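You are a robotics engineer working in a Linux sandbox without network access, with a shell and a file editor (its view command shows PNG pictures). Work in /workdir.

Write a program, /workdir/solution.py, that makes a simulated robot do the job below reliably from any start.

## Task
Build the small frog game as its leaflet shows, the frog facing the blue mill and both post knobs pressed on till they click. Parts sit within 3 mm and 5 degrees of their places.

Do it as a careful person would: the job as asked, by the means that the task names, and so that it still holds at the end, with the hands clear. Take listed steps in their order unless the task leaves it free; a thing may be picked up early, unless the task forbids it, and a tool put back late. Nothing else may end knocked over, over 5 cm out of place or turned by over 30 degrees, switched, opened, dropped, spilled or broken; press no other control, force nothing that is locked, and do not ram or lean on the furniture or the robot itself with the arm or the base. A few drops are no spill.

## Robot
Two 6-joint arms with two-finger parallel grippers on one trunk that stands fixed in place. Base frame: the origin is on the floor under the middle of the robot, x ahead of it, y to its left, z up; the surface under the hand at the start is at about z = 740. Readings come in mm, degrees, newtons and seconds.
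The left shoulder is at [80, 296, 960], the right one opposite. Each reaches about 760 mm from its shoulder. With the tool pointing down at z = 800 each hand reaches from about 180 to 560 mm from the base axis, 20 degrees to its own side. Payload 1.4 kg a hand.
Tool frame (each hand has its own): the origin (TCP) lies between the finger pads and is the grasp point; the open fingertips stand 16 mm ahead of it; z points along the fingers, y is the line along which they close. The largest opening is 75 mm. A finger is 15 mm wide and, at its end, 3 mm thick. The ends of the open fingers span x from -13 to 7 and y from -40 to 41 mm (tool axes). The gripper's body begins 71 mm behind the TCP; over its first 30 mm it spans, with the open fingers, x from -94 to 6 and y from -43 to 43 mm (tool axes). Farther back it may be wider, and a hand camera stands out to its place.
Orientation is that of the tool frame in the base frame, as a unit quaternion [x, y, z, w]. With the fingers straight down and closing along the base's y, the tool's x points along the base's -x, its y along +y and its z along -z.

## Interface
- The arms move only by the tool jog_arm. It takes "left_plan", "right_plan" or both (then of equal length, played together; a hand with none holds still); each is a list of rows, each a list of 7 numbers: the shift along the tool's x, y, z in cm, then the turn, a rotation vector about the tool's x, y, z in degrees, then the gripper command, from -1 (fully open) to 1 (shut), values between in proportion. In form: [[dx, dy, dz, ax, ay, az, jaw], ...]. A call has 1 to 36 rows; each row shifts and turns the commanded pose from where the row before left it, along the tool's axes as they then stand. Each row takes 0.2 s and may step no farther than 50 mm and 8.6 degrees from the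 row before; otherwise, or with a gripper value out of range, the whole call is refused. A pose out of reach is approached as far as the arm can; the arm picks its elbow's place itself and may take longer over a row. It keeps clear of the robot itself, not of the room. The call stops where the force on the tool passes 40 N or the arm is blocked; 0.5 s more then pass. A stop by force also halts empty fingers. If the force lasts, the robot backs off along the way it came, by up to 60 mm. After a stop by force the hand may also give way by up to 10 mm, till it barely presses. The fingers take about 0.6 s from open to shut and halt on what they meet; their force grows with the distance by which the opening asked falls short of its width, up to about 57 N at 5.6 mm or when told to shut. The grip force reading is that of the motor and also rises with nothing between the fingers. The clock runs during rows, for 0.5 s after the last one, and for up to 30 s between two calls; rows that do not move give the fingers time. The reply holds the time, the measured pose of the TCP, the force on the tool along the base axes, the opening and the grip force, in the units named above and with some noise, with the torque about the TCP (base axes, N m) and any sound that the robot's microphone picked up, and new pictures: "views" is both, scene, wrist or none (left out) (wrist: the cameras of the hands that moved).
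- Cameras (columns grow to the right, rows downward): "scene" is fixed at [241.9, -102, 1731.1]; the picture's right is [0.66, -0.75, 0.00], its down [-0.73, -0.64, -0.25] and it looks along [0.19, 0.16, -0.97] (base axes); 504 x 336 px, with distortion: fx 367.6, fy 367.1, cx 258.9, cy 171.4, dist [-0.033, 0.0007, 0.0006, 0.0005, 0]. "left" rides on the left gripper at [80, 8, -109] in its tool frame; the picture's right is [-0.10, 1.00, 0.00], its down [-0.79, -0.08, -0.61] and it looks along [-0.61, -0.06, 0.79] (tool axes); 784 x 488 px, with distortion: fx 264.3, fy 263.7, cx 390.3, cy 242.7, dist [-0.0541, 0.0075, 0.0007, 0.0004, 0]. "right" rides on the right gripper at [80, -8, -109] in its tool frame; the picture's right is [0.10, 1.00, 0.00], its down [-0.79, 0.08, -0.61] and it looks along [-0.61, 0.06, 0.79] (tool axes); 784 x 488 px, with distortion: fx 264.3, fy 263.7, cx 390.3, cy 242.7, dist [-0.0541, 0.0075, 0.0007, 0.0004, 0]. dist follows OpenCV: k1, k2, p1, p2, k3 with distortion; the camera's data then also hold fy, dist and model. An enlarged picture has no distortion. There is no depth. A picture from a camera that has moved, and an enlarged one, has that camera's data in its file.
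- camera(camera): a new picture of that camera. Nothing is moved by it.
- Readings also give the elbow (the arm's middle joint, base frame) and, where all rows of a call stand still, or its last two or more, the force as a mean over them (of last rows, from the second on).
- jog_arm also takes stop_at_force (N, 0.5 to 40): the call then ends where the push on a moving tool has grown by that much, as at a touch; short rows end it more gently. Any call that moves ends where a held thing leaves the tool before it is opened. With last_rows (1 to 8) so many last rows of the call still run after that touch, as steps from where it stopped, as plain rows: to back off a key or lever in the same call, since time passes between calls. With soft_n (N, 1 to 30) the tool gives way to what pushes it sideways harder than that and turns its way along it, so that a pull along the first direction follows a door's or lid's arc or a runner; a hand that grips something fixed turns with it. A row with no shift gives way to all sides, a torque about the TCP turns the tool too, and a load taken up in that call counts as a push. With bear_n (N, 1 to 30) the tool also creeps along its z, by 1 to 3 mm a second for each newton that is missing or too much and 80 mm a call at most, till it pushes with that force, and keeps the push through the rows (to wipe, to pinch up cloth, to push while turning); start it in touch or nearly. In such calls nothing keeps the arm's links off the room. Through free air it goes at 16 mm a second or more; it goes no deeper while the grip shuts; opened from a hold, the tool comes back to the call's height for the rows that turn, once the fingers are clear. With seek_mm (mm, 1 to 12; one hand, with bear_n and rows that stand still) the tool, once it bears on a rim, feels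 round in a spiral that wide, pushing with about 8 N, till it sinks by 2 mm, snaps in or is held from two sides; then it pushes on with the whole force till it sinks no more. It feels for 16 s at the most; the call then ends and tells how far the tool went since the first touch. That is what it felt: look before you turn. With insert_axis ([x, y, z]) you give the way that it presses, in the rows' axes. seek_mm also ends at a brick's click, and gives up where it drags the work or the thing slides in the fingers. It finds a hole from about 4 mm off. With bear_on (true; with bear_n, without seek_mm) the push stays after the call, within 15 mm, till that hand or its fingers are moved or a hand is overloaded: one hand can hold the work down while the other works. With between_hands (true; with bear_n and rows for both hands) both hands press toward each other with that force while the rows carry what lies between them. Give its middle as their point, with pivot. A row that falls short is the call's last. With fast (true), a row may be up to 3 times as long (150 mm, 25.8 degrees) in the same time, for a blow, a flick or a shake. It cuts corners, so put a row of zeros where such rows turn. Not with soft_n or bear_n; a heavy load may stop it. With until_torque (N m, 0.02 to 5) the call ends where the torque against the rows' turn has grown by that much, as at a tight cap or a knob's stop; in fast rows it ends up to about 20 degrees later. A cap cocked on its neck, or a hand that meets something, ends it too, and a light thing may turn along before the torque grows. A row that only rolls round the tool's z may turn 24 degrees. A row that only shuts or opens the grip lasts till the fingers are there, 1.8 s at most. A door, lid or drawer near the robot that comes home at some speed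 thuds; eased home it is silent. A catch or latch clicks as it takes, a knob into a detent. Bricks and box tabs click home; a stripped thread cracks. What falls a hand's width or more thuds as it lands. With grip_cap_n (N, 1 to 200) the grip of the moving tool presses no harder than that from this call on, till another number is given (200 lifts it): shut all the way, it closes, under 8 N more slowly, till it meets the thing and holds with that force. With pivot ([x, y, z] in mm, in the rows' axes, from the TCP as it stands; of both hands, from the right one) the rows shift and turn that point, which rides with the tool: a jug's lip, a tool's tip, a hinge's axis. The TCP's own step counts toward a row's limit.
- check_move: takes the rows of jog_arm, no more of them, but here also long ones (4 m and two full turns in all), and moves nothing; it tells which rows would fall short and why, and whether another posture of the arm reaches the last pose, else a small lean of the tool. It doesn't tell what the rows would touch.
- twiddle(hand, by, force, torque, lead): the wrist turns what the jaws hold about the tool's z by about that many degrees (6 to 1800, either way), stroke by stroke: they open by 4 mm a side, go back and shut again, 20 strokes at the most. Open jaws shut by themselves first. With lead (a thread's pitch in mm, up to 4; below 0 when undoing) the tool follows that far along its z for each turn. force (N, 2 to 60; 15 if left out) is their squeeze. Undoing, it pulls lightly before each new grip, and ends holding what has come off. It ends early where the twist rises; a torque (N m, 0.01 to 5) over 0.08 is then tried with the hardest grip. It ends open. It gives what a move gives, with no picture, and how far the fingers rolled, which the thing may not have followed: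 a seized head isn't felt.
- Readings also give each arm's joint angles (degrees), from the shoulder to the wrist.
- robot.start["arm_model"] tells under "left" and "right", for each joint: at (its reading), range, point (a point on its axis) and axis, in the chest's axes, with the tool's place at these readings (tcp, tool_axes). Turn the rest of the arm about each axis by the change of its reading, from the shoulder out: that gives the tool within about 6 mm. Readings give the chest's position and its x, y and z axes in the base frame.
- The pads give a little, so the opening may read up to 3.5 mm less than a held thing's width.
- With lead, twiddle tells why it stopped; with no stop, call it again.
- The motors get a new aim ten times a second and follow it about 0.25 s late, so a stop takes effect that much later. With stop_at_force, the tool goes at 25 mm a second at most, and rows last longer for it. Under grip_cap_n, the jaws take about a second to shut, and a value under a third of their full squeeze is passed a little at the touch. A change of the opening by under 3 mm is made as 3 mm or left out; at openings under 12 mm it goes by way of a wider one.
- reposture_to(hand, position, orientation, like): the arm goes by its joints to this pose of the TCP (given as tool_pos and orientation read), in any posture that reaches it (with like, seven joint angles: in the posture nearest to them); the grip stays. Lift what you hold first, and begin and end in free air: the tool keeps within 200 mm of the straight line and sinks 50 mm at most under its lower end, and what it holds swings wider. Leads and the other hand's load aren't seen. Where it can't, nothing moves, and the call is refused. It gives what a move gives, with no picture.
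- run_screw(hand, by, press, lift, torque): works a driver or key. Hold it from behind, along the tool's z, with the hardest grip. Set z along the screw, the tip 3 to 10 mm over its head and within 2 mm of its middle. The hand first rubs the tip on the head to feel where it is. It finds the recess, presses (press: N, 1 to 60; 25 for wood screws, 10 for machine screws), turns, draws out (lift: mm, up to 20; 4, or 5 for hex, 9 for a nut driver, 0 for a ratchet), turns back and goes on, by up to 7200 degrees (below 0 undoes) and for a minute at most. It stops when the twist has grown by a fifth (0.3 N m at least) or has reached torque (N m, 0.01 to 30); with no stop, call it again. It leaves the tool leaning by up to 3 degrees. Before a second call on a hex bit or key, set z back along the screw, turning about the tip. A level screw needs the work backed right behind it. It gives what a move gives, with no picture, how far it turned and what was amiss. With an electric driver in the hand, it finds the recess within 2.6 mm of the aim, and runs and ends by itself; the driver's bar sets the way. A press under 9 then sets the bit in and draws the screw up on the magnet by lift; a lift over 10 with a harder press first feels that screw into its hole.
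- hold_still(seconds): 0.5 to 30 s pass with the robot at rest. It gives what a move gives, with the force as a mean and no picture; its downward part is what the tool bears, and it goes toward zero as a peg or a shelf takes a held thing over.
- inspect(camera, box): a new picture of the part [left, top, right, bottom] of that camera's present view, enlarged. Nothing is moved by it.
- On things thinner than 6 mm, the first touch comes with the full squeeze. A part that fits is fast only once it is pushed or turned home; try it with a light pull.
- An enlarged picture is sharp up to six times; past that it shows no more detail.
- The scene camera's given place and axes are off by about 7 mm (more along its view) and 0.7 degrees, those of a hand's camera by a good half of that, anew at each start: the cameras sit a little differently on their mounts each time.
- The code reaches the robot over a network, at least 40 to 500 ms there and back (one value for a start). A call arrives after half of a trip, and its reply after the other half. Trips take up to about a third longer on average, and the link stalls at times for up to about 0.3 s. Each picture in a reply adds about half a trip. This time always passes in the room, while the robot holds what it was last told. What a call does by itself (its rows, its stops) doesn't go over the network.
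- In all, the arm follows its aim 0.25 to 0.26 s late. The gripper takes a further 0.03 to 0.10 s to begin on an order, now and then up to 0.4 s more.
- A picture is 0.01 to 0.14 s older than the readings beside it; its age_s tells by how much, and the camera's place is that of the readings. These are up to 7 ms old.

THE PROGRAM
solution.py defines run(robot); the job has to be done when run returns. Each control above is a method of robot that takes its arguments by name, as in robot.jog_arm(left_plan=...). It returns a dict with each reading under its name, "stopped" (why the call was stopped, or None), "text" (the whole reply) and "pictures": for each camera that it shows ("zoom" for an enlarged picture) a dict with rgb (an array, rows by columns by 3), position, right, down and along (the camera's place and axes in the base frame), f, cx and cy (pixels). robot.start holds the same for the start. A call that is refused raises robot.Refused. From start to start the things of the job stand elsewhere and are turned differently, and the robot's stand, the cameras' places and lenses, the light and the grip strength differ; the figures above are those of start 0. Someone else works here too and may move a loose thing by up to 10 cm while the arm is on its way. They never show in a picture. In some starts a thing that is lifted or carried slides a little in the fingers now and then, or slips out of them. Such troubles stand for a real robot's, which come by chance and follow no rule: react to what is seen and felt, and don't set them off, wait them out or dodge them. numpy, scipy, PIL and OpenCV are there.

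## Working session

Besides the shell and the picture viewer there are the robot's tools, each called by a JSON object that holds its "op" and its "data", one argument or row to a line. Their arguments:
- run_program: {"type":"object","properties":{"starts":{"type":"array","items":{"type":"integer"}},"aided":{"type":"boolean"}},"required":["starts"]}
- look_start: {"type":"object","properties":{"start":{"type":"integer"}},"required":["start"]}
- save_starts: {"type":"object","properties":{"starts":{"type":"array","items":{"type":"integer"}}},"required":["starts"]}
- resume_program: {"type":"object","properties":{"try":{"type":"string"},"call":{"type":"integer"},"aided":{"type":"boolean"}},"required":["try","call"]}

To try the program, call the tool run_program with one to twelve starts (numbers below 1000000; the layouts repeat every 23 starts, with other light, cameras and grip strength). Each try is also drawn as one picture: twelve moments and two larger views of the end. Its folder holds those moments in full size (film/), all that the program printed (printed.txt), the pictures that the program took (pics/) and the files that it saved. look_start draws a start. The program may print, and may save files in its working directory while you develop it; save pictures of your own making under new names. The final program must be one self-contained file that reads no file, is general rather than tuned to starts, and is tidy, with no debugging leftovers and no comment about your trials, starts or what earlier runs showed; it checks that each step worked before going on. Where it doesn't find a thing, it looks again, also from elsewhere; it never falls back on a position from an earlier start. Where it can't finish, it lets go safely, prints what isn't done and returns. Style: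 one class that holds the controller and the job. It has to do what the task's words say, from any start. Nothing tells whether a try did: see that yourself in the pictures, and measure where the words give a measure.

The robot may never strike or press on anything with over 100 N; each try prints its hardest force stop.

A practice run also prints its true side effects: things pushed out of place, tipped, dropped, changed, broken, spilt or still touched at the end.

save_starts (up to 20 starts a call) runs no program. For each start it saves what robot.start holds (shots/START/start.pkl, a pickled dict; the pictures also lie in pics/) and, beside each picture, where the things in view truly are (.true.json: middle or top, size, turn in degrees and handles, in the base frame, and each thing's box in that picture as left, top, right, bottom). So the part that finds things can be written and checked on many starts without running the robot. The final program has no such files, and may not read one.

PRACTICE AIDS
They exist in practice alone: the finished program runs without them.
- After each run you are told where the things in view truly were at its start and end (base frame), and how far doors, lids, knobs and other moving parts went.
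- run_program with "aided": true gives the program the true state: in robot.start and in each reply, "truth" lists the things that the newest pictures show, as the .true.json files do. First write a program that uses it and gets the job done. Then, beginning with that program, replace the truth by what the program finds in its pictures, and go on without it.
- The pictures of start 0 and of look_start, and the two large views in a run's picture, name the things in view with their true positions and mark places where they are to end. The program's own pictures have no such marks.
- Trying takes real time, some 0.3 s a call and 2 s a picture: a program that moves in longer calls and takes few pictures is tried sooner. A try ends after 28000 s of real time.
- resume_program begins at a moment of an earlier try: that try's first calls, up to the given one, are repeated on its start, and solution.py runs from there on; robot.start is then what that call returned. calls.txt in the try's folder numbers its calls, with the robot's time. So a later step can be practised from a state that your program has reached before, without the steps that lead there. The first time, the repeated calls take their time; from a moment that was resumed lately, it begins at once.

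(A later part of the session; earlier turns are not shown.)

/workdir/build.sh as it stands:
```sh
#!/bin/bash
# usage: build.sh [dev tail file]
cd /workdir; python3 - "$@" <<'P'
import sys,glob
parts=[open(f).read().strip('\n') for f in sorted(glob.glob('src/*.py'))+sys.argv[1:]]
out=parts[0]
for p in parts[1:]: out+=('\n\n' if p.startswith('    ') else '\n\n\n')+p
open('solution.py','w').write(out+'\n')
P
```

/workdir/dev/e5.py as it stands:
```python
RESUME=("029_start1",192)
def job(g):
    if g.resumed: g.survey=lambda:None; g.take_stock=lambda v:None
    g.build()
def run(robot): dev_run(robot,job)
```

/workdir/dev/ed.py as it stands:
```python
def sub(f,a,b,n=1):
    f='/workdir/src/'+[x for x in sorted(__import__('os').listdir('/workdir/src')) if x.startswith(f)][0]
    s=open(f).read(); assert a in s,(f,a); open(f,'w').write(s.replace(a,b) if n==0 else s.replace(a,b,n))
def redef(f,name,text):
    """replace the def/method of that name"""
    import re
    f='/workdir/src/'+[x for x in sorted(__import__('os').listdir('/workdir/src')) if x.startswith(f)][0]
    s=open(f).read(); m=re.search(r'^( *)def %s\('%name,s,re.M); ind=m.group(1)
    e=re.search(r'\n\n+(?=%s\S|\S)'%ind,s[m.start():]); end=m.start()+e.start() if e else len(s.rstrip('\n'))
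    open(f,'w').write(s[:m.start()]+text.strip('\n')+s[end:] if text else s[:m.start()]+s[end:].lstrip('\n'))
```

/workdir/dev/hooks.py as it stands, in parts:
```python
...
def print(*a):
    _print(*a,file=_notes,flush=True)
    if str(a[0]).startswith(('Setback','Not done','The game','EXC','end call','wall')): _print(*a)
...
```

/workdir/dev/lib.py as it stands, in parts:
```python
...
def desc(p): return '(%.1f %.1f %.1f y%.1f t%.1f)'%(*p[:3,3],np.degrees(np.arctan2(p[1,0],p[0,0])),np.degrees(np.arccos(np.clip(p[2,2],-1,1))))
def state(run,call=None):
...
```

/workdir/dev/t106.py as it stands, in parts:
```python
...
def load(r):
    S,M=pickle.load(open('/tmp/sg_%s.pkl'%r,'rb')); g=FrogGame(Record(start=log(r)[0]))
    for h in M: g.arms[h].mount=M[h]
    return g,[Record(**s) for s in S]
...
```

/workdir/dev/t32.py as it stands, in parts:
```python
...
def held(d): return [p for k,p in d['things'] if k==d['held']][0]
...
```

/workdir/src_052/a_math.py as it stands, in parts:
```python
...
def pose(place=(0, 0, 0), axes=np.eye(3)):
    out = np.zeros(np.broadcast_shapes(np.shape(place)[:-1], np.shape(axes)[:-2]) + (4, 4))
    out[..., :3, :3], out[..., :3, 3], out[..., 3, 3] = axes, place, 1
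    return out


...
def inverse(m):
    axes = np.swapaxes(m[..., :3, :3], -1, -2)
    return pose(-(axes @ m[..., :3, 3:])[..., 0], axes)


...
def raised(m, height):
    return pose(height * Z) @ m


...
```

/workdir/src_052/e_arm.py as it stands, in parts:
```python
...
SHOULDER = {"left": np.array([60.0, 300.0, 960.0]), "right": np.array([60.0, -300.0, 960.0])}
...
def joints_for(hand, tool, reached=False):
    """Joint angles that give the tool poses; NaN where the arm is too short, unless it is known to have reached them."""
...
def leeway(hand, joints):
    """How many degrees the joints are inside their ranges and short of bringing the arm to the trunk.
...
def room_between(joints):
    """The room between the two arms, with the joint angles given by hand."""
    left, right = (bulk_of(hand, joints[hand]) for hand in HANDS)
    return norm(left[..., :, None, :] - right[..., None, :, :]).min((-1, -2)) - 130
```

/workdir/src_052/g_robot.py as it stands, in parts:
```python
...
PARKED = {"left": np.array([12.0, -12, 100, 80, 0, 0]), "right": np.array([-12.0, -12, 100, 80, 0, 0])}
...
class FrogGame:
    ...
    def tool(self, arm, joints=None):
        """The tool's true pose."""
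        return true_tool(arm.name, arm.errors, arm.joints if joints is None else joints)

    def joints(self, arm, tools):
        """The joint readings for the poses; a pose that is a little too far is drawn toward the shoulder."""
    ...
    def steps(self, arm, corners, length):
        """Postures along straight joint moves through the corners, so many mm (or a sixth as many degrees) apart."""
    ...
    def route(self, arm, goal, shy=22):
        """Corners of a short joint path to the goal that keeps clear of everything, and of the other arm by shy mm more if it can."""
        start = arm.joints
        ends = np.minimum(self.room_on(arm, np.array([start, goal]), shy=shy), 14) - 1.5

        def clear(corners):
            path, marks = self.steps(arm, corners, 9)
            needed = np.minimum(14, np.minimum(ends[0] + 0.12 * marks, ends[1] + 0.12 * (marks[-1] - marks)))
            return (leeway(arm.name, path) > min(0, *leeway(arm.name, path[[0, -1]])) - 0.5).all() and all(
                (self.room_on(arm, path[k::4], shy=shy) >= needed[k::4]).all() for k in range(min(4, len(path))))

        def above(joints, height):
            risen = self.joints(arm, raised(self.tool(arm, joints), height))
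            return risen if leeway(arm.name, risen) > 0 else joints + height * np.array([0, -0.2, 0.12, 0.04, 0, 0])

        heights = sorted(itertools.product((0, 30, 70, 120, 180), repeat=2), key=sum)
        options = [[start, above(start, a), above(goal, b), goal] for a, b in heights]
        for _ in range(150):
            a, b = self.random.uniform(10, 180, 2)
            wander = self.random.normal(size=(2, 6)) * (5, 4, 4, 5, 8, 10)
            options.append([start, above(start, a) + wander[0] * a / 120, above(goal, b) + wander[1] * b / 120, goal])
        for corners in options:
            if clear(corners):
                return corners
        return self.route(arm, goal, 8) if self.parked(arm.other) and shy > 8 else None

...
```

```bash
cd /workdir && awk '{if ($2-p>15) print $0, $2-p; p=$2}' runs/050_start210/calls.txt; grep -B6 -A3 "no clear way" runs/041_start95/notes.txt runs/040_start71/notes.txt | cut -c1-190 | head -40
```

```text
52 205.9 s jog_arm 19.2
74 270.4 s jog_arm 22.7
runs/041_start95/notes.txt-hover frog [-2.8  0.4 17.4  0.3  0.   0.1] 2.82
runs/041_start95/notes.txt-entered [-0.1  0.8  3.8  0.3 -0.1 -0. ] [-0.2, 0.2, -0.3]
runs/041_start95/notes.txt-lowered [ 0.4  0.7 -0.6  0.3 -0.2 -0.1] [-2.4, 1.0, 0.3]
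runs/041_start95/notes.txt-sits frog True 0.35 523 [-0.1  0.  -0.9  0.9 -1.  -0.5]
runs/041_start95/notes.txt-== call 102 t=264 cpu=110 PICK mill left w2 d9 sq1 c2.1 tilt 48 from (403 -306 753 y-126 t90) to 0
runs/041_start95/notes.txt-confirm mill 0.79 0.8 462 [ 2.  -2.8 -1.4  0.6 -0.   0.5]
runs/041_start95/notes.txt:Setback: no clear way for the left arm
runs/041_start95/notes.txt-   (call 107)
runs/041_start95/notes.txt-== call 107 t=281 cpu=116 PICK mill left w2 d9 sq1 c2.6 tilt 47 from (405 -309 752 y-126 t90) to 0
runs/041_start95/notes.txt-confirm mill 0.81 0.81 461 [-0.6 -0.5 -0.3  0.   0.1 -0.1]
runs/041_start95/notes.txt-confirm mill 0.76 0.72 929 [-0.5  0.9 -0.2  0.  -0.  -0. ]
runs/041_start95/notes.txt-confirm mill 0.53 0.18 1379 [-0.9 -0.6  1.  -0.  -0.   0. ]
runs/041_start95/notes.txt-Setback: the mill is not where it was
runs/041_start95/notes.txt-   (call 118)
runs/041_start95/notes.txt-  -- search, call 118
runs/041_start95/notes.txt:Setback: no clear way for the left arm
runs/041_start95/notes.txt-   (call 118)
runs/041_start95/notes.txt-  -- search, call 118
runs/041_start95/notes.txt:Setback: no clear way for the left arm
runs/041_start95/notes.txt-   (call 118)
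runs/041_start95/notes.txt-  -- search, call 118
runs/041_start95/notes.txt:Setback: no clear way for the left arm
runs/041_start95/notes.txt-   (call 118)
runs/041_start95/notes.txt-  -- search, call 118
runs/041_start95/notes.txt:Setback: no clear way for the left arm
runs/041_start95/notes.txt-   (call 122)
runs/041_start95/notes.txt-  -- search, call 122
runs/041_start95/notes.txt-spot mill 0.78 [ 388. -296.  751.]
--
runs/040_start71/notes.txt-Setback: there is nowhere to put the sun
runs/040_start71/notes.txt-   (call 477)
runs/040_start71/notes.txt-  -- put, call 478
runs/040_start71/notes.txt-Setback: there is nowhere to put the sun
runs/040_start71/notes.txt-   (call 478)
runs/040_start71/notes.txt-  -- put, call 478
runs/040_start71/notes.txt:Setback: no clear way for the right arm
runs/040_start71/notes.txt-   (call 480)
runs/040_start71/notes.txt-  -- put, call 480
runs/040_start71/notes.txt-  in hand 0.52 294 [ 0.1  0.2  0.9 -0.2 -0.6 -0.2] 1 taken 0.25 297 other 0.52 294 [ 2.9 -0.1 -3.6  1.5 66.1 -1.6]
```

```bash
cd /workdir && sed -n '246,268p' runs/050_start210/calls.txt | tr '\n' ';'; echo; python3 - <<'E'
import glob,json,numpy as np,cv2
ims=[]
for f in sorted(glob.glob('/workdir/runs/050_start210/pics/*.json')):
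    n=int(f.split('/')[-1][:3])
    if 228<=n<=282:
        d=json.load(open(f)); print(f.split('/')[-1],np.round(d['position']),np.round(d['along'],2))
        im=cv2.resize(cv2.imread(f[:-4]+'png'),(320,200)); cv2.putText(im,str(n),(5,25),0,0.8,(255,255,255),2); ims.append(im)
while len(ims)%4: ims.append(ims[0]*0)
cv2.imwrite('/workdir/pics/b.png',np.vstack([np.hstack(ims[k:k+4]) for k in range(0,len(ims),4)]))
E
```

```text
246 635.1 s jog_arm;247 635.4 s inspect;248 637.6 s jog_arm;249 639.0 s jog_arm;250 640.8 s jog_arm;251 641.0 s inspect;252 650.7 s jog_arm;253 652.9 s jog_arm;254 660.1 s jog_arm;255 666.1 s jog_arm;256 668.3 s jog_arm;257 675.4 s jog_arm;258 681.6 s jog_arm;259 683.8 s jog_arm;260 690.6 s jog_arm;261 697.2 s jog_arm;262 699.4 s jog_arm;263 706.4 s jog_arm;264 716.6 s jog_arm;265 720.6 s jog_arm;266 720.9 s camera;267 723.8 s jog_arm;268 724.1 s inspect;
229_right.json [412. -84. 904.] [ 0.84 -0.01 -0.55]
230_zoom.json [412. -84. 904.] [ 0.84 -0.01 -0.55]
241_right.json [404. -84. 912.] [ 0.85 -0.   -0.52]
242_zoom.json [404. -84. 912.] [ 0.85 -0.   -0.52]
246_right.json [ 352. -164.  894.] [ 0.34 -0.89 -0.31]
247_zoom.json [ 352. -164.  894.] [ 0.34 -0.89 -0.31]
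249_zoom.json [ 392. -159.  824.] [ 0.35 -0.89 -0.3 ]
251_zoom.json [ 399. -169.  812.] [ 0.34 -0.89 -0.31]
256_zoom.json [ 408. -177.  828.] [ 0.34 -0.89 -0.3 ]
258_right.json [ 288. -337. 1014.] [ 0.06  0.28 -0.96]
261_zoom.json [ 302. -336.  944.] [ 0.06  0.28 -0.96]
272_zoom.json [ 292. -360.  938.] [ 0.09  0.31 -0.95]
277_left.json [ 330. -107.  891.] [-0.36 -0.93  0.02]
278_zoom.json [ 330. -107.  891.] [-0.36 -0.93  0.02]
281_left.json [ 334. -105.  890.] [-0.36 -0.93  0.02]
282_zoom.json [ 334. -105.  890.] [-0.36 -0.93  0.02]
```

```bash
cd /workdir && export OMP_NUM_THREADS=1 && ls runs/050_start210/pics | grep json | awk -F_ '$1>=282 && $1<=320' | tr '\n' ' ' && cat > dev/t122.py <<'E'
exec(open('/workdir/dev/lib.py').read())
g=state('053_start210',218); a=g.arms['left']
fs=[f for f in sorted(glob.glob('runs/050_start210/pics/*.json')) if 277<=int(f.split('/')[-1][:3])<=312]
J=[]
for f in fs:
    d=json.load(open(f)); cam=pose(d['position'],Rotation.from_matrix(np.c_[d['right'],d['down'],d['along']]).as_matrix())
    j=joints_for('left',cam@inverse(a.told_mount)); J.append(j)
    print(f[-14:],j,desc(g.tool(a,j)) if np.isfinite(j).all() else '',room_between({'left':j,'right':PARKED['right']}),leeway('left',j))
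pickle.dump(J,open('/tmp/J.pkl','wb'))
E
python3 dev/t122.py
```

```text
282_zoom.json 284_zoom.json 288_zoom.json 292_zoom.json 309_left.json 311_zoom.json /277_left.json [-60.04  43.87  63.27  29.11  34.94  34.54] (300.9 -215.2 872.3 y74.6 t129.5) 21.766473293912696 29.864616037912633
/278_zoom.json [-60.04  43.88  63.29  29.09  34.94  34.54] (300.9 -215.2 872.2 y74.6 t129.5) 21.829167246634654 29.848859469616457
/281_left.json [-59.64  43.75  63.8   28.84  35.22  35.29] (303.6 -212.7 871.2 y73.9 t129.4) 24.477569905448007 30.686005740071636
/282_zoom.json [-59.64  43.75  63.8   28.84  35.22  35.29] (303.6 -212.7 871.2 y73.9 t129.4) 24.477569905448007 30.686005740071636
/284_zoom.json [-60.4   60.29  49.3   25.94  34.51  33.89] (322.1 -253.8 802.7 y74.7 t129.3) 19.02918491054689 19.72059661464546
/288_zoom.json [-61.17  62.82  46.82  25.43  33.91  32.64] (318.9 -262.3 792.3 y75.5 t129.3) 17.748700503502505 17.735648645703613
/292_zoom.json [-62.2   64.31  40.25  31.51  33.04  32.3 ] (313.9 -271.7 804.3 y75.8 t130.5) 0.045963344676579254 12.965008746870181
/309_left.json [ 37.06  22.21 106.12  62.03  36.06 -67.01] (356.1 358.9 871.3 y-69.4 t141.4) 547.6286642059289 33.877144258769746
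/311_zoom.json [ 35.84  34.87 106.59  48.58  35.98 -68.38] (367.9 360.1 802.2 y-69.2 t141.5) 584.8881906613409 33.41091773408756
```

```bash
cd /workdir && export OMP_NUM_THREADS=1 && cat > dev/t123.py <<'E'
exec(open('/workdir/dev/lib.py').read())
g=state('053_start210',218); a=g.arms['left']; J=pickle.load(open('/tmp/J.pkl','rb'))
a.other.joints=PARKED['right']
for s,e in ((6,7),(5,0),(4,7),(7,0)):
  a.joints=J[s]; a.held.pose=g.tool(a)@a.grip
  for k in range(3):
    t=time.process_time(); r=g.route(a,J[e]); print(s,e,r is not None,round(time.process_time()-t,1), r and room_between({'left':g.steps(a,r,9)[0],'right':PARKED['right']})[:12])
E
python3 dev/t123.py; python3 - <<'E'
exec(open('/workdir/dev/ed.py').read())
sub('g','''        def above(joints, height):
            risen = self.joints(arm, raised(self.tool(arm, joints), height))
''','''        def above(joints, height, homeward=0):
            tool = self.tool(arm, joints)
            risen = self.joints(arm, pose(height * Z + homeward * np.sign(SHOULDER[arm.name][1] - tool[1, 3]) * Y) @ tool)
''')
sub('g','''        options = [[start, above(start, a), above(goal, b), goal] for a, b in heights]
''','''        options = [[start, above(start, a, a * slant), above(goal, b, b * slant), goal] for slant in (0, 1) for a, b in heights]
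''')
E
python3 dev/t123.py
```

```text
6 7 True 5.4 [ 0.05  0.82  2.3   4.47  7.29 10.71 14.68 19.15 24.08 29.42 34.23 36.55]
6 7 False 4.8 None
6 7 False 4.9 None
5 0 False 3.5 None
5 0 False 3.4 None
5 0 False 3.4 None
4 7 False 4.4 None
4 7 False 4.3 None
4 7 False 4.4 None
7 0 True 1.8 [547.63 545.26 542.92 540.6  538.31 536.04 533.8  531.58 529.39 527.22 525.07 522.95]
7 0 False 3.9 None
7 0 True 1.9 [547.63 544.95 542.32 539.71 537.14 534.61 532.11 529.65 527.22 524.82 522.46 520.13]
6 7 True 2.3 [ 0.05  0.36  1.51  3.47  6.21  9.66 13.79 18.51 23.79 27.47 29.39 32.  ]
6 7 True 1.7 [ 0.05  0.36  1.51  3.47  6.21  9.66 13.79 18.51 23.79 27.47 29.39 32.  ]
6 7 True 1.8 [ 0.05  0.36  1.51  3.47  6.21  9.66 13.79 18.51 23.79 27.47 29.39 32.  ]
5 0 True 1.3 [17.75 18.51 20.02 22.26 25.19 27.37 26.11 25.53 25.63 26.4  24.21 21.77]
5 0 True 1.3 [17.75 18.51 20.02 22.26 25.19 27.37 26.11 25.53 25.63 26.4  24.21 21.77]
5 0 True 1.2 [17.75 18.51 20.02 22.26 25.19 27.37 26.11 25.53 25.63 26.4  24.21 21.77]
4 7 True 1.4 [19.03 20.12 21.9  24.36 27.45 31.14 35.38 40.13 42.48 44.1  46.34 49.17]
4 7 True 1.4 [19.03 20.12 21.9  24.36 27.45 31.14 35.38 40.13 42.48 44.1  46.34 49.17]
4 7 True 1.4 [19.03 20.12 21.9  24.36 27.45 31.14 35.38 40.13 42.48 44.1  46.34 49.17]
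7 0 True 1.3 [547.63 541.49 535.49 529.62 523.9  518.34 512.95 507.75 502.73 497.93 493.33 488.96]
7 0 True 1.3 [547.63 541.49 535.49 529.62 523.9  518.34 512.95 507.75 502.73 497.93 493.33 488.96]
7 0 True 1.3 [547.63 541.49 535.49 529.62 523.9  518.34 512.95 507.75 502.73 497.93 493.33 488.96]
```

```bash
cd /workdir && ./build.sh dev/hooks.py dev/e5.py && python3 -c "import ast;ast.parse(open('solution.py').read())"
```

```text
(no output)
```

{"op": "run_program", "data": {
  "starts": [184,187,188,190,193,196,203,205]
}}

```text
start 184: the program ran to its end; ended at 1407 s after 640 calls; force stops 0; side effects: none; picture: runs/054_start184/film.png
truly, at the start (base frame, mm): small frog game base middle [455.0, 20.0, 818.0], turned -90.0 degrees; brass frog middle [477.0, -213.0, 765.0], turned -116.0 degrees; blue mill middle [301.0, -242.0, 753.0], turned -146.0 degrees; yellow bridge middle [335.0, 41.0, 763.0], turned 122.0 degrees; sloping side board middle [452.0, 225.0, 785.0], turned 7.0 degrees; yellow bridge middle [617.0, -80.0, 760.0], turned 89.0 degrees; sloping side board middle [447.0, 263.0, 785.0], turned 7.0 degrees; lettered back board middle [442.0, 301.0, 794.0], turned 7.0 degrees; top rail middle [298.0, 69.0, 746.0], turned -87.0 degrees; yellow sun middle [593.0, 33.0, 766.0], turned -24.0 degrees; post knob middle [584.0, 109.0, 753.0], turned 119.0 degrees; post knob middle [355.0, 161.0, 753.0], turned 141.0 degrees; peg holder middle [449.0, -151.0, 752.0], turned -83.0 degrees; board holder middle [447.0, 263.0, 754.0], turned 7.0 degrees
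truly, at the end (base frame, mm): small frog game base middle [431.0, 21.0, 818.0], turned -96.0 degrees; brass frog middle [456.0, 18.0, 797.0], turned -97.0 degrees; blue mill middle [382.0, 27.0, 807.0], turned -96.0 degrees; yellow bridge middle [389.0, 84.0, 794.0], turned 83.0 degrees; sloping side board middle [442.0, 120.0, 820.0], turned -6.0 degrees; yellow bridge middle [375.0, -31.0, 794.0], turned -96.0 degrees; sloping side board middle [420.0, -77.0, 820.0], turned -7.0 degrees; lettered back board middle [515.0, 11.0, 829.0], turned -96.0 degrees; top rail middle [515.0, 11.0, 881.0], turned -96.0 degrees; yellow sun middle [515.0, 11.0, 903.0], turned -96.0 degrees; post knob middle [504.0, -87.0, 901.0], turned -93.0 degrees; post knob middle [526.0, 110.0, 901.0], turned 138.0 degrees; board holder middle [447.0, 263.0, 754.0], turned 8.0 degrees; peg holder middle [449.0, -151.0, 752.0], turned -83.0 degrees; piston wing nut middle [430.0, 570.0, 751.0], turned -90.0 degrees; scrap tray middle [550.0, 570.0, 753.0], turned -90.0 degrees
The game is built.
end call 640 t=1407 cpu=439
wall 2119 mem 375

start 187: the program ran to its end; ended at 1138 s after 524 calls; force stops 0; side effects: none; picture: runs/054_start187/film.png
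truly, at the start (base frame, mm): small frog game base middle [476.0, -19.0, 818.0], turned 88.0 degrees; brass frog middle [473.0, -264.0, 762.0], turned -93.0 degrees; blue mill middle [392.0, -312.0, 753.0], turned -128.0 degrees; yellow bridge middle [273.0, -290.0, 760.0], turned -71.0 degrees; sloping side board middle [444.0, 178.0, 785.0], turned 14.0 degrees; yellow bridge middle [586.0, -271.0, 760.0], turned 97.0 degrees; sloping side board middle [435.0, 215.0, 785.0], turned 14.0 degrees; lettered back board middle [425.0, 252.0, 794.0], turned 14.0 degrees; top rail middle [283.0, -11.0, 746.0], turned -88.0 degrees; yellow sun middle [335.0, -96.0, 766.0], turned -57.0 degrees; post knob middle [297.0, 131.0, 753.0], turned -172.0 degrees; post knob middle [578.0, 172.0, 753.0], turned -64.0 degrees; peg holder middle [429.0, -210.0, 752.0], turned -89.0 degrees; brass follower middle [340.0, 550.0, 745.0], turned -90.0 degrees; piston wing nut middle [430.0, 520.0, 751.0], turned -90.0 degrees; piston spacer middle [340.0, 650.0, 752.0], turned -90.0 degrees
truly, at the end (base frame, mm): small frog game base middle [474.0, -19.0, 818.0], turned 87.0 degrees; brass frog middle [450.0, -19.0, 797.0], turned 87.0 degrees; blue mill middle [524.0, -21.0, 807.0], turned -93.0 degrees; yellow bridge middle [522.0, -79.0, 794.0], turned -93.0 degrees; sloping side board middle [479.0, 79.0, 820.0], turned 177.0 degrees; yellow bridge middle [526.0, 36.0, 794.0], turned 87.0 degrees; sloping side board middle [471.0, -118.0, 820.0], turned 178.0 degrees; lettered back board middle [390.0, -16.0, 829.0], turned -93.0 degrees; top rail middle [390.0, -16.0, 881.0], turned -93.0 degrees; yellow sun middle [389.0, -17.0, 903.0], turned -93.0 degrees; post knob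 middle [395.0, 83.0, 901.0], turned 170.0 degrees; post knob middle [386.0, -114.0, 901.0], turned -108.0 degrees; board holder middle [434.0, 216.0, 754.0], turned 14.0 degrees; peg holder middle [429.0, -210.0, 752.0], turned -89.0 degrees
The game is built.
end call 524 t=1138 cpu=389
wall 1832 mem 374

start 188: the program ran to its end; ended at 1290 s after 569 calls; force stops 0; side effects: none; picture: runs/054_start188/film.png
truly, at the start (base frame, mm): small frog game base middle [470.0, -27.0, 818.0], turned -95.0 degrees; brass frog middle [272.0, -111.0, 777.0], turned -72.0 degrees; blue mill middle [568.0, -291.0, 753.0], turned -64.0 degrees; yellow bridge middle [607.0, -198.0, 760.0], turned 123.0 degrees; sloping side board middle [438.0, 158.0, 785.0], turned -5.0 degrees; yellow bridge middle [451.0, -289.0, 760.0], turned -16.0 degrees; sloping side board middle [442.0, 195.0, 785.0], turned -5.0 degrees; lettered back board middle [445.0, 233.0, 794.0], turned -5.0 degrees; top rail middle [283.0, -42.0, 746.0], turned -88.0 degrees; yellow sun middle [427.0, -250.0, 766.0], turned -179.0 degrees; post knob middle [319.0, 308.0, 753.0], turned -100.0 degrees; post knob middle [620.0, 202.0, 753.0], turned 24.0 degrees; peg holder middle [415.0, -210.0, 752.0], turned -90.0 degrees; board holder middle [442.0, 195.0, 754.0], turned -5.0 degrees
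truly, at the end (base frame, mm): small frog game base middle [470.0, -27.0, 818.0], turned -95.0 degrees; brass frog middle [494.0, -30.0, 797.0], turned -95.0 degrees; blue mill middle [421.0, -22.0, 807.0], turned 85.0 degrees; yellow bridge middle [426.0, 36.0, 794.0], turned 84.0 degrees; sloping side board middle [479.0, 72.0, 820.0], turned -5.0 degrees; yellow bridge middle [415.0, -80.0, 794.0], turned 84.0 degrees; sloping side board middle [460.0, -125.0, 820.0], turned -6.0 degrees; lettered back board middle [554.0, -34.0, 829.0], turned -96.0 degrees; top rail middle [554.0, -35.0, 881.0], turned 84.0 degrees; yellow sun middle [553.0, -35.0, 903.0], turned 85.0 degrees; post knob middle [563.0, 64.0, 901.0], turned -86.0 degrees; post knob middle [544.0, -133.0, 901.0], turned 17.0 degrees; peg holder middle [415.0, -210.0, 752.0], turned -90.0 degrees; board holder middle [442.0, 195.0, 754.0], turned -5.0 degrees; piston spacer middle [340.0, 650.0, 752.0], turned -90.0 degrees; scrap tray middle [550.0, 520.0, 753.0], turned -90.0 degrees
Setback: the knob is not where it was
The game is built.
end call 569 t=1290 cpu=364
wall 1907 mem 368

start 190: the program ran to its end; ended at 993 s after 518 calls; force stops 0; side effects: none; picture: runs/054_start190/film.png
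truly, at the start (base frame, mm): small frog game base middle [446.0, 58.0, 818.0], turned -94.0 degrees; brass frog middle [310.0, -201.0, 764.0], turned 63.0 degrees; blue mill middle [389.0, -224.0, 753.0], turned 103.0 degrees; yellow bridge middle [275.0, -47.0, 760.0], turned -55.0 degrees; sloping side board middle [526.0, 272.0, 785.0], turned -25.0 degrees; yellow bridge middle [456.0, -166.0, 760.0], turned 30.0 degrees; sloping side board middle [542.0, 306.0, 785.0], turned -25.0 degrees; lettered back board middle [557.0, 341.0, 794.0], turned -25.0 degrees; top rail middle [312.0, 70.0, 746.0], turned -90.0 degrees; yellow sun middle [603.0, 81.0, 766.0], turned -132.0 degrees; post knob middle [289.0, 306.0, 753.0], turned 91.0 degrees; post knob middle [342.0, 290.0, 753.0], turned 65.0 degrees; peg holder middle [415.0, -110.0, 752.0], turned -90.0 degrees; board holder middle [542.0, 306.0, 754.0], turned -25.0 degrees
truly, at the end (base frame, mm): small frog game base middle [446.0, 58.0, 818.0], turned -94.0 degrees; brass frog middle [471.0, 56.0, 797.0], turned -94.0 degrees; blue mill middle [397.0, 60.0, 807.0], turned 86.0 degrees; yellow bridge middle [401.0, 120.0, 794.0], turned -95.0 degrees; sloping side board middle [454.0, 157.0, 820.0], turned -4.0 degrees; yellow bridge middle [392.0, 4.0, 794.0], turned 85.0 degrees; sloping side board middle [439.0, -41.0, 820.0], turned -4.0 degrees; lettered back board middle [530.0, 52.0, 829.0], turned -94.0 degrees; top rail middle [530.0, 52.0, 881.0], turned -94.0 degrees; yellow sun middle [530.0, 52.0, 903.0], turned 86.0 degrees; post knob middle [522.0, -48.0, 901.0], turned -54.0 degrees; post knob middle [538.0, 150.0, 901.0], turned -175.0 degrees; peg holder middle [415.0, -110.0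, 752.0], turned -90.0 degrees; board holder middle [540.0, 305.0, 754.0], turned -24.0 degrees; piston wing nut middle [430.0, 620.0, 751.0], turned -90.0 degrees
The game is built.
end call 518 t=993 cpu=370
wall 1701 mem 391

start 193: the program ran to its end; ended at 1038 s after 518 calls; force stops 0; side effects: none; picture: runs/054_start193/film.png
truly, at the start (base frame, mm): small frog game base middle [405.0, 70.0, 818.0], turned -90.0 degrees; brass frog middle [547.0, 83.0, 764.0], turned 86.0 degrees; blue mill middle [577.0, -192.0, 753.0], turned 161.0 degrees; yellow bridge middle [285.0, 115.0, 760.0], turned -92.0 degrees; sloping side board middle [379.0, 240.0, 785.0], turned -24.0 degrees; yellow bridge middle [225.0, 185.0, 760.0], turned -59.0 degrees; sloping side board middle [395.0, 274.0, 785.0], turned -24.0 degrees; lettered back board middle [410.0, 309.0, 794.0], turned -24.0 degrees; top rail middle [265.0, 65.0, 746.0], turned -89.0 degrees; yellow sun middle [229.0, -48.0, 766.0], turned 60.0 degrees; post knob middle [247.0, 278.0, 753.0], turned 173.0 degrees; post knob middle [214.0, 84.0, 753.0], turned 168.0 degrees; peg holder middle [365.0, -110.0, 752.0], turned -90.0 degrees; board holder middle [395.0, 274.0, 754.0], turned -24.0 degrees
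truly, at the end (base frame, mm): small frog game base middle [405.0, 70.0, 818.0], turned -90.0 degrees; brass frog middle [430.0, 69.0, 797.0], turned -90.0 degrees; blue mill middle [355.0, 70.0, 807.0], turned -90.0 degrees; yellow bridge middle [355.0, 11.0, 794.0], turned -90.0 degrees; sloping side board middle [406.0, 168.0, 820.0], turned 0.0 degrees; yellow bridge middle [355.0, 128.0, 794.0], turned 90.0 degrees; sloping side board middle [405.0, -29.0, 820.0], turned 0.0 degrees; lettered back board middle [489.0, 69.0, 829.0], turned 90.0 degrees; top rail middle [490.0, 69.0, 881.0], turned -90.0 degrees; yellow sun middle [490.0, 69.0, 903.0], turned 90.0 degrees; post knob middle [489.0, 169.0, 901.0], turned 14.0 degrees; post knob middle [489.0, -29.0, 901.0], turned -140.0 degrees; board holder middle [394.0, 274.0, 754.0], turned -24.0 degrees; peg holder middle [365.0, -110.0, 752.0], turned -90.0 degrees; piston wing nut middle [380.0, 620.0, 751.0], turned -90.0 degrees; brass follower middle [290.0, 650.0, 745.0], turned -90.0 degrees
Setback: the right arm does not reach
Setback: the right arm does not reach
The game is built.
end call 518 t=1038 cpu=381
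wall 1747 mem 317

start 196: the program ran to its end; ended at 1315 s after 635 calls; force stops 0; side effects: none; picture: runs/054_start196/film.png
truly, at the start (base frame, mm): small frog game base middle [472.0, -83.0, 818.0], turned -89.0 degrees; brass frog middle [263.0, 1.0, 763.0], turned 5.0 degrees; blue mill middle [406.0, -365.0, 753.0], turned 95.0 degrees; yellow bridge middle [474.0, -341.0, 760.0], turned -54.0 degrees; sloping side board middle [535.0, 70.0, 785.0], turned 5.0 degrees; yellow bridge middle [648.0, -308.0, 760.0], turned -144.0 degrees; sloping side board middle [532.0, 108.0, 785.0], turned 5.0 degrees; lettered back board middle [528.0, 146.0, 794.0], turned 5.0 degrees; top rail middle [318.0, -60.0, 746.0], turned -98.0 degrees; yellow sun middle [597.0, -254.0, 766.0], turned 34.0 degrees; post knob middle [413.0, 232.0, 753.0], turned 7.0 degrees; post knob middle [307.0, 190.0, 753.0], turned -138.0 degrees; peg holder middle [415.0, -260.0, 752.0], turned -90.0 degrees; board holder middle [532.0, 108.0, 754.0], turned 5.0 degrees
truly, at the end (base frame, mm): small frog game base middle [445.0, -80.0, 818.0], turned -89.0 degrees; brass frog middle [470.0, -80.0, 797.0], turned -89.0 degrees; blue mill middle [395.0, -82.0, 807.0], turned -89.0 degrees; yellow bridge middle [396.0, -139.0, 794.0], turned 91.0 degrees; sloping side board middle [447.0, -180.0, 820.0], turned 1.0 degrees; yellow bridge middle [394.0, -24.0, 794.0], turned -89.0 degrees; sloping side board middle [443.0, 18.0, 820.0], turned 1.0 degrees; lettered back board middle [528.0, -79.0, 829.0], turned -89.0 degrees; top rail middle [529.0, -80.0, 881.0], turned 91.0 degrees; yellow sun middle [529.0, -79.0, 903.0], turned 91.0 degrees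; post knob middle [527.0, 20.0, 901.0], turned 20.0 degrees; post knob middle [530.0, -178.0, 901.0], turned 164.0 degrees; peg holder middle [415.0, -260.0, 752.0], turned -90.0 degrees; brass follower middle [340.0, 500.0, 745.0], turned -90.0 degrees; piston wing nut middle [430.0, 470.0, 751.0], turned -90.0 degrees; piston spacer middle [340.0, 600.0, 752.0], turned -90.0 degrees
Setback: the right arm does not reach
The game is built.
end call 635 t=1315 cpu=386
wall 1998 mem 484

start 203: the program ran to its end; ended at 1197 s after 539 calls; force stops 0; side effects: none; picture: runs/054_start203/film.png
truly, at the start (base frame, mm): small frog game base middle [466.0, 1.0, 818.0], turned -93.0 degrees; brass frog middle [306.0, 7.0, 777.0], turned 131.0 degrees; blue mill middle [601.0, 163.0, 753.0], turned 104.0 degrees; yellow bridge middle [532.0, -231.0, 760.0], turned -158.0 degrees; sloping side board middle [475.0, 173.0, 785.0], turned -7.0 degrees; yellow bridge middle [381.0, -245.0, 760.0], turned -93.0 degrees; sloping side board middle [479.0, 211.0, 785.0], turned -7.0 degrees; lettered back board middle [484.0, 249.0, 794.0], turned -7.0 degrees; top rail middle [312.0, 10.0, 746.0], turned -90.0 degrees; yellow sun middle [610.0, -23.0, 766.0], turned -131.0 degrees; post knob middle [307.0, 276.0, 753.0], turned -98.0 degrees; post knob middle [598.0, 61.0, 753.0], turned -169.0 degrees; peg holder middle [415.0, -160.0, 752.0], turned -90.0 degrees; brass follower middle [340.0, 600.0, 745.0], turned -90.0 degrees; piston wing nut middle [430.0, 570.0, 751.0], turned -90.0 degrees; piston spacer middle [340.0, 700.0, 752.0], turned -90.0 degrees
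truly, at the end (base frame, mm): small frog game base middle [423.0, -1.0, 818.0], turned -92.0 degrees; brass frog middle [448.0, -2.0, 797.0], turned -92.0 degrees; blue mill middle [373.0, 0.0, 807.0], turned 88.0 degrees; yellow bridge middle [376.0, 58.0, 794.0], turned -92.0 degrees; sloping side board middle [426.0, 98.0, 820.0], turned -2.0 degrees; yellow bridge middle [371.0, -57.0, 794.0], turned -92.0 degrees; sloping side board middle [419.0, -100.0, 820.0], turned -2.0 degrees; lettered back board middle [507.0, -5.0, 829.0], turned -92.0 degrees; top rail middle [508.0, -4.0, 881.0], turned 88.0 degrees; yellow sun middle [507.0, -4.0, 903.0], turned -92.0 degrees; post knob middle [510.0, 95.0, 901.0], turned 143.0 degrees; post knob middle [503.0, -103.0, 901.0], turned -137.0 degrees; peg holder middle [415.0, -160.0, 752.0], turned -90.0 degrees; board holder middle [479.0, 211.0, 754.0], turned -7.0 degrees; brass follower middle [340.0, 600.0, 745.0], turned -90.0 degrees; piston wing nut middle [430.0, 570.0, 751.0], turned -90.0 degrees
Setback: no hand can get at the knob
Setback: the knob cannot be got at as it seems to lie
Setback: no hand can get at the knob
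The game is built.
end call 539 t=1196 cpu=492
wall 2024 mem 383

start 205: the program ran to its end; ended at 1042 s after 534 calls; force stops 0; side effects: none; picture: runs/054_start205/film.png
truly, at the start (base frame, mm): small frog game base middle [451.0, -34.0, 818.0], turned -80.0 degrees; brass frog middle [357.0, -282.0, 759.0], turned -31.0 degrees; blue mill middle [571.0, -265.0, 753.0], turned -67.0 degrees; yellow bridge middle [223.0, 21.0, 760.0], turned 72.0 degrees; sloping side board middle [391.0, 168.0, 785.0], turned -13.0 degrees; yellow bridge middle [241.0, -38.0, 763.0], turned 176.0 degrees; sloping side board middle [399.0, 205.0, 785.0], turned -13.0 degrees; lettered back board middle [408.0, 242.0, 794.0], turned -13.0 degrees; top rail middle [298.0, 0.0, 746.0], turned -86.0 degrees; yellow sun middle [286.0, -273.0, 766.0], turned -49.0 degrees; post knob middle [239.0, 189.0, 753.0], turned 58.0 degrees; post knob middle [263.0, 254.0, 753.0], turned -117.0 degrees; peg holder middle [365.0, -210.0, 752.0], turned -90.0 degrees; board holder middle [399.0, 205.0, 754.0], turned -13.0 degrees; frog game leaflet middle [700.0, 19.0, 873.0], turned -97.0 degrees
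truly, at the end (base frame, mm): small frog game base middle [451.0, -34.0, 818.0], turned -80.0 degrees; brass frog middle [475.0, -30.0, 797.0], turned -80.0 degrees; blue mill middle [402.0, -42.0, 807.0], turned -80.0 degrees; yellow bridge middle [412.0, -100.0, 794.0], turned 100.0 degrees; sloping side board middle [435.0, 63.0, 820.0], turned 10.0 degrees; yellow bridge middle [392.0, 14.0, 794.0], turned -80.0 degrees; sloping side board middle [469.0, -131.0, 820.0], turned 10.0 degrees; lettered back board middle [534.0, -21.0, 829.0], turned -80.0 degrees; top rail middle [535.0, -20.0, 881.0], turned -80.0 degrees; yellow sun middle [535.0, -20.0, 903.0], turned -80.0 degrees; post knob middle [551.0, -117.0, 901.0], turned -126.0 degrees; post knob middle [517.0, 78.0, 901.0], turned 0.0 degrees; peg holder middle [365.0, -210.0, 752.0], turned -90.0 degrees; board holder middle [399.0, 205.0, 754.0], turned -13.0 degrees; piston wing nut middle [380.0, 520.0, 751.0], turned -90.0 degrees; scrap tray middle [500.0, 520.0, 753.0], turned -90.0 degrees
The game is built.
end call 534 t=1042 cpu=377
wall 1812 mem 392
```

```bash
cd /workdir && ls runs | tail -12 && wc -l src/*.py && grep -n -i "no hand\|cannot be got\|not reach" runs/054_start203/*.txt | head -20
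```

```text
053_start218
053_start223
053_start226
053_start228
054_start184
054_start187
054_start188
054_start190
054_start193
054_start196
054_start203
054_start205
   116 src/a_math.py
   176 src/b_shapes.py
   247 src/c_kit.py
   199 src/d_vision.py
   131 src/e_arm.py
   291 src/f_find.py
   481 src/g_robot.py
   157 src/h_map.py
   188 src/i_plan.py
   443 src/j_hands.py
   105 src/k_job.py
     2 src/l_run.py
  2536 total
runs/054_start203/notes.txt:10:Setback: no hand can get at the knob
runs/054_start203/notes.txt:12:Setback: the knob cannot be got at as it seems to lie
runs/054_start203/notes.txt:16:Setback: no hand can get at the knob
runs/054_start203/printed.txt:1:Setback: no hand can get at the knob
runs/054_start203/printed.txt:2:Setback: the knob cannot be got at as it seems to lie
runs/054_start203/printed.txt:3:Setback: no hand can get at the knob
```

```bash
cd /workdir && cat runs/054_start203/printed.txt | tail -40; cat dev/lib.py
```

```text
Setback: no hand can get at the knob
Setback: the knob cannot be got at as it seems to lie
Setback: no hand can get at the knob
The game is built.
end call 539 t=1196 cpu=492
wall 2024 mem 383
import sys,glob,pickle,json,time,os
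os.chdir('/workdir'); sys.path.insert(0,'/workdir')
for f in sorted(glob.glob('src/*.py')):
    if not os.path.basename(f)[0]>'g': exec(compile(open(f).read(),f,'exec'))
if glob.glob('src/h*.py'): exec(compile('\n\n'.join(open(f).read() for f in sorted(glob.glob('src/[g-z]*.py'))),'robot','exec'))
np.set_printoptions(precision=2, suppress=True, linewidth=190)
def overlay(view,items,hand=[]):
    im=np.clip(view.rgb*SHADE,0,255).astype(np.uint8).copy()
    for m,at in items:
        l=visible_outline(view,m,at,[(a,b) for a,b in items if b is not at]+hand,1500); u=project(view,l.points)
        for (x,y),k in zip(u,l.kind): cv2.circle(im,(int(x*16),int(y*16)),8,[(0,255,255),(255,255,255),(255,128,255)][k],-1,cv2.LINE_AA,4)
    return im
def tiles(ims,cols,size,name='pics/b.png'):
    ims=[cv2.resize(np.uint8(np.clip(i,0,255)),size,interpolation=cv2.INTER_AREA) for i in ims]
    while len(ims)%cols: ims.append(ims[0]*0)
    cv2.imwrite(name,np.vstack([np.hstack(ims[k:k+cols]) for k in range(0,len(ims),cols)])[...,::-1])
def load_survey(path):
    D=pickle.load(open(path+'/survey.pkl','rb')); st=pickle.load(open(path+'/log.pkl','rb'))[0]; bal={}
    for h in HANDS: bal[h]=grey_balance(make_view(st['pictures'][h]),pose(st[h+'_tool_pos'],Rotation.from_quat(st[h+'_orientation']).as_matrix()))
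    def un(d):
        v=Record(**d); v.rgb=make_view(dict(st['pictures']['left'],rgb=d['rgb']),bal[d['arm']]).rgb; v.hand=[(gripper(75),inverse(d['mount']))]; v.free=1-sheet(v,*v.hand[0],3); return v
    D['views']=[un(d) for d in D['views']]; D['zooms']=[(k,un(d)) for k,d in D['zooms']]; D['start']=st; return D
PAL=np.array([(0,255,0),(255,0,0),(255,255,0),(0,0,255),(255,255,255),(110,60,20)])
def unpack(d):
    v=Record(**{'wobble':2.0,**d}); v.other_hand=[(gripper(g_),t_) for g_,t_ in d.get('oh',[])]; v.rgb=make_view(dict(rgb=d['raw'] if d['raw'].ndim==3 else cv2.imdecode(d['raw'],1)[...,::-1],right=X,down=Y,along=Z,f=1,cx=0,cy=0,position=0*Z),d['balance']).rgb
    v.hand=[(gripper(round(d['gap'])),inverse(d['mount']))]; v.free=1-sheet(v,*v.hand[0],3); return v
def rundir(run): return f'runs/{run}' if os.path.isdir(f'runs/{run}') else glob.glob(f'runs/{run}*')[0]
@functools.lru_cache(2)
def shots(run):
    out=[]
    for f in sorted(glob.glob(rundir(run)+'/shots*.pkl')):
        f=open(f,'rb')
        while f.peek(1):
            d=pickle.load(f); out+=d if isinstance(d,list) else [d]
    return out
def log(run): return pickle.load(open(rundir(run)+'/log.pkl','rb'))
def drawn(d,things=None,label=True):
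    v=unpack(d); im=overlay(v,[(KIT[k],inverse(v.camera)@p) for k,p in (d['things'] if things is None else things)],v.hand)
    if label: cv2.putText(im,str(d['call']),(8,40),0,1.3,(255,255,255),3)
    return im
def replay(run,upto=99):
    st,L=log(run); S=shots(run); g=FrogGame(Record(start=st)); V=[]
    for d in [d for d in S if d['dist'] is not None][2:upto]:
        v=unpack(d); a=v.arm=g.arms[d['arm']]; a.view=v
        if not any(w.arm is a for w in V): a.mount=d['mount']
        v.camera=g.camera(a,v.joints); V.append(v); yield g,v
def desc(p): return '(%.1f %.1f %.1f y%.1f t%.1f)'%(*p[:3,3],np.degrees(np.arctan2(p[1,0],p[0,0])),np.degrees(np.arccos(np.clip(p[2,2],-1,1))))
def state(run,call=None):
    d=rundir(run); f=sorted(glob.glob(d+'/state_*.pkl')); f=f[-1] if call is None else d+'/state_%03d.pkl'%call
    g=FrogGame(Record(start=log(run)[0])); D=pickle.load(open(f,'rb'))
    for h,a in D.pop('arms').items(): vars(g.arms[h]).update(a)
    g.things=[Record(model=KIT[t['kind']],**t) for t in D.pop('things')]; g.base=[t for t in g.things if t.kind=='base'][0]
    for h,i in D.pop('holds',{}).items(): g.arms[h].held=g.things[i]
    vars(g).update(D)
    for a in g.arms.values(): a.lookouts=np.zeros((0,6)) if a.lookouts is None else a.lookouts
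    return g
def shot(run,call):
    d=[d for d in shots(run) if d['call']==call][0]; v=unpack(d); v.things=d['things']; return v
def thing_in(v,kind,k=None):
    c=[i for i,(kk,p) in enumerate(v.things) if kk==kind]
    i=c[k] if k is not None else min(c,key=lambda i:norm(project(v,carry(inverse(v.camera)@v.things[i][1],KIT[kind].middle))-v.size/2))
    return v.things[i][1],(v,v.camera,[(m,v.camera@a) for m,a in v.hand]+[(KIT[kk],p) for j,(kk,p) in enumerate(v.things) if j!=i])
def crop(v,kind,at,size=480,draw=True,r=1.0):
    m=KIT[kind]; a=inverse(v.camera)@at; im=overlay(v,[(m,a)] if draw else [],v.hand); u=project(v,carry(a,m.corners)); c=(u.min(0)+u.max(0))/2; h=(u.max(0)-u.min(0)).max()/2*r+12
    s=size/2/h; return cv2.warpAffine(im,np.array([[s,0,size/2-s*c[0]],[0,s,size/2-s*c[1]]]),(size,size),flags=cv2.INTER_CUBIC)

def moves(run,a,b):
    st,L=log(run); prev={}
    for i,(n,k,o,aim) in enumerate(L):
        for h in HANDS:
            if h+'_tool_pos' in o and (h+'_plan' in k or k.get('hand')==h):
                rd=pose(o[h+'_tool_pos'],Rotation.from_quat(o[h+'_orientation']).as_matrix()); j=joints_for(h,rd)
                if a<=i+1<=b: print(i+1,h[0],len(k.get(h+'_plan',[])),j,'d',j-prev.get(h,j),'aim-',joints_for(h,aim[h])-j,o[h+'_ft_force'],o['stopped'] or '')
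                prev[h]=j
```

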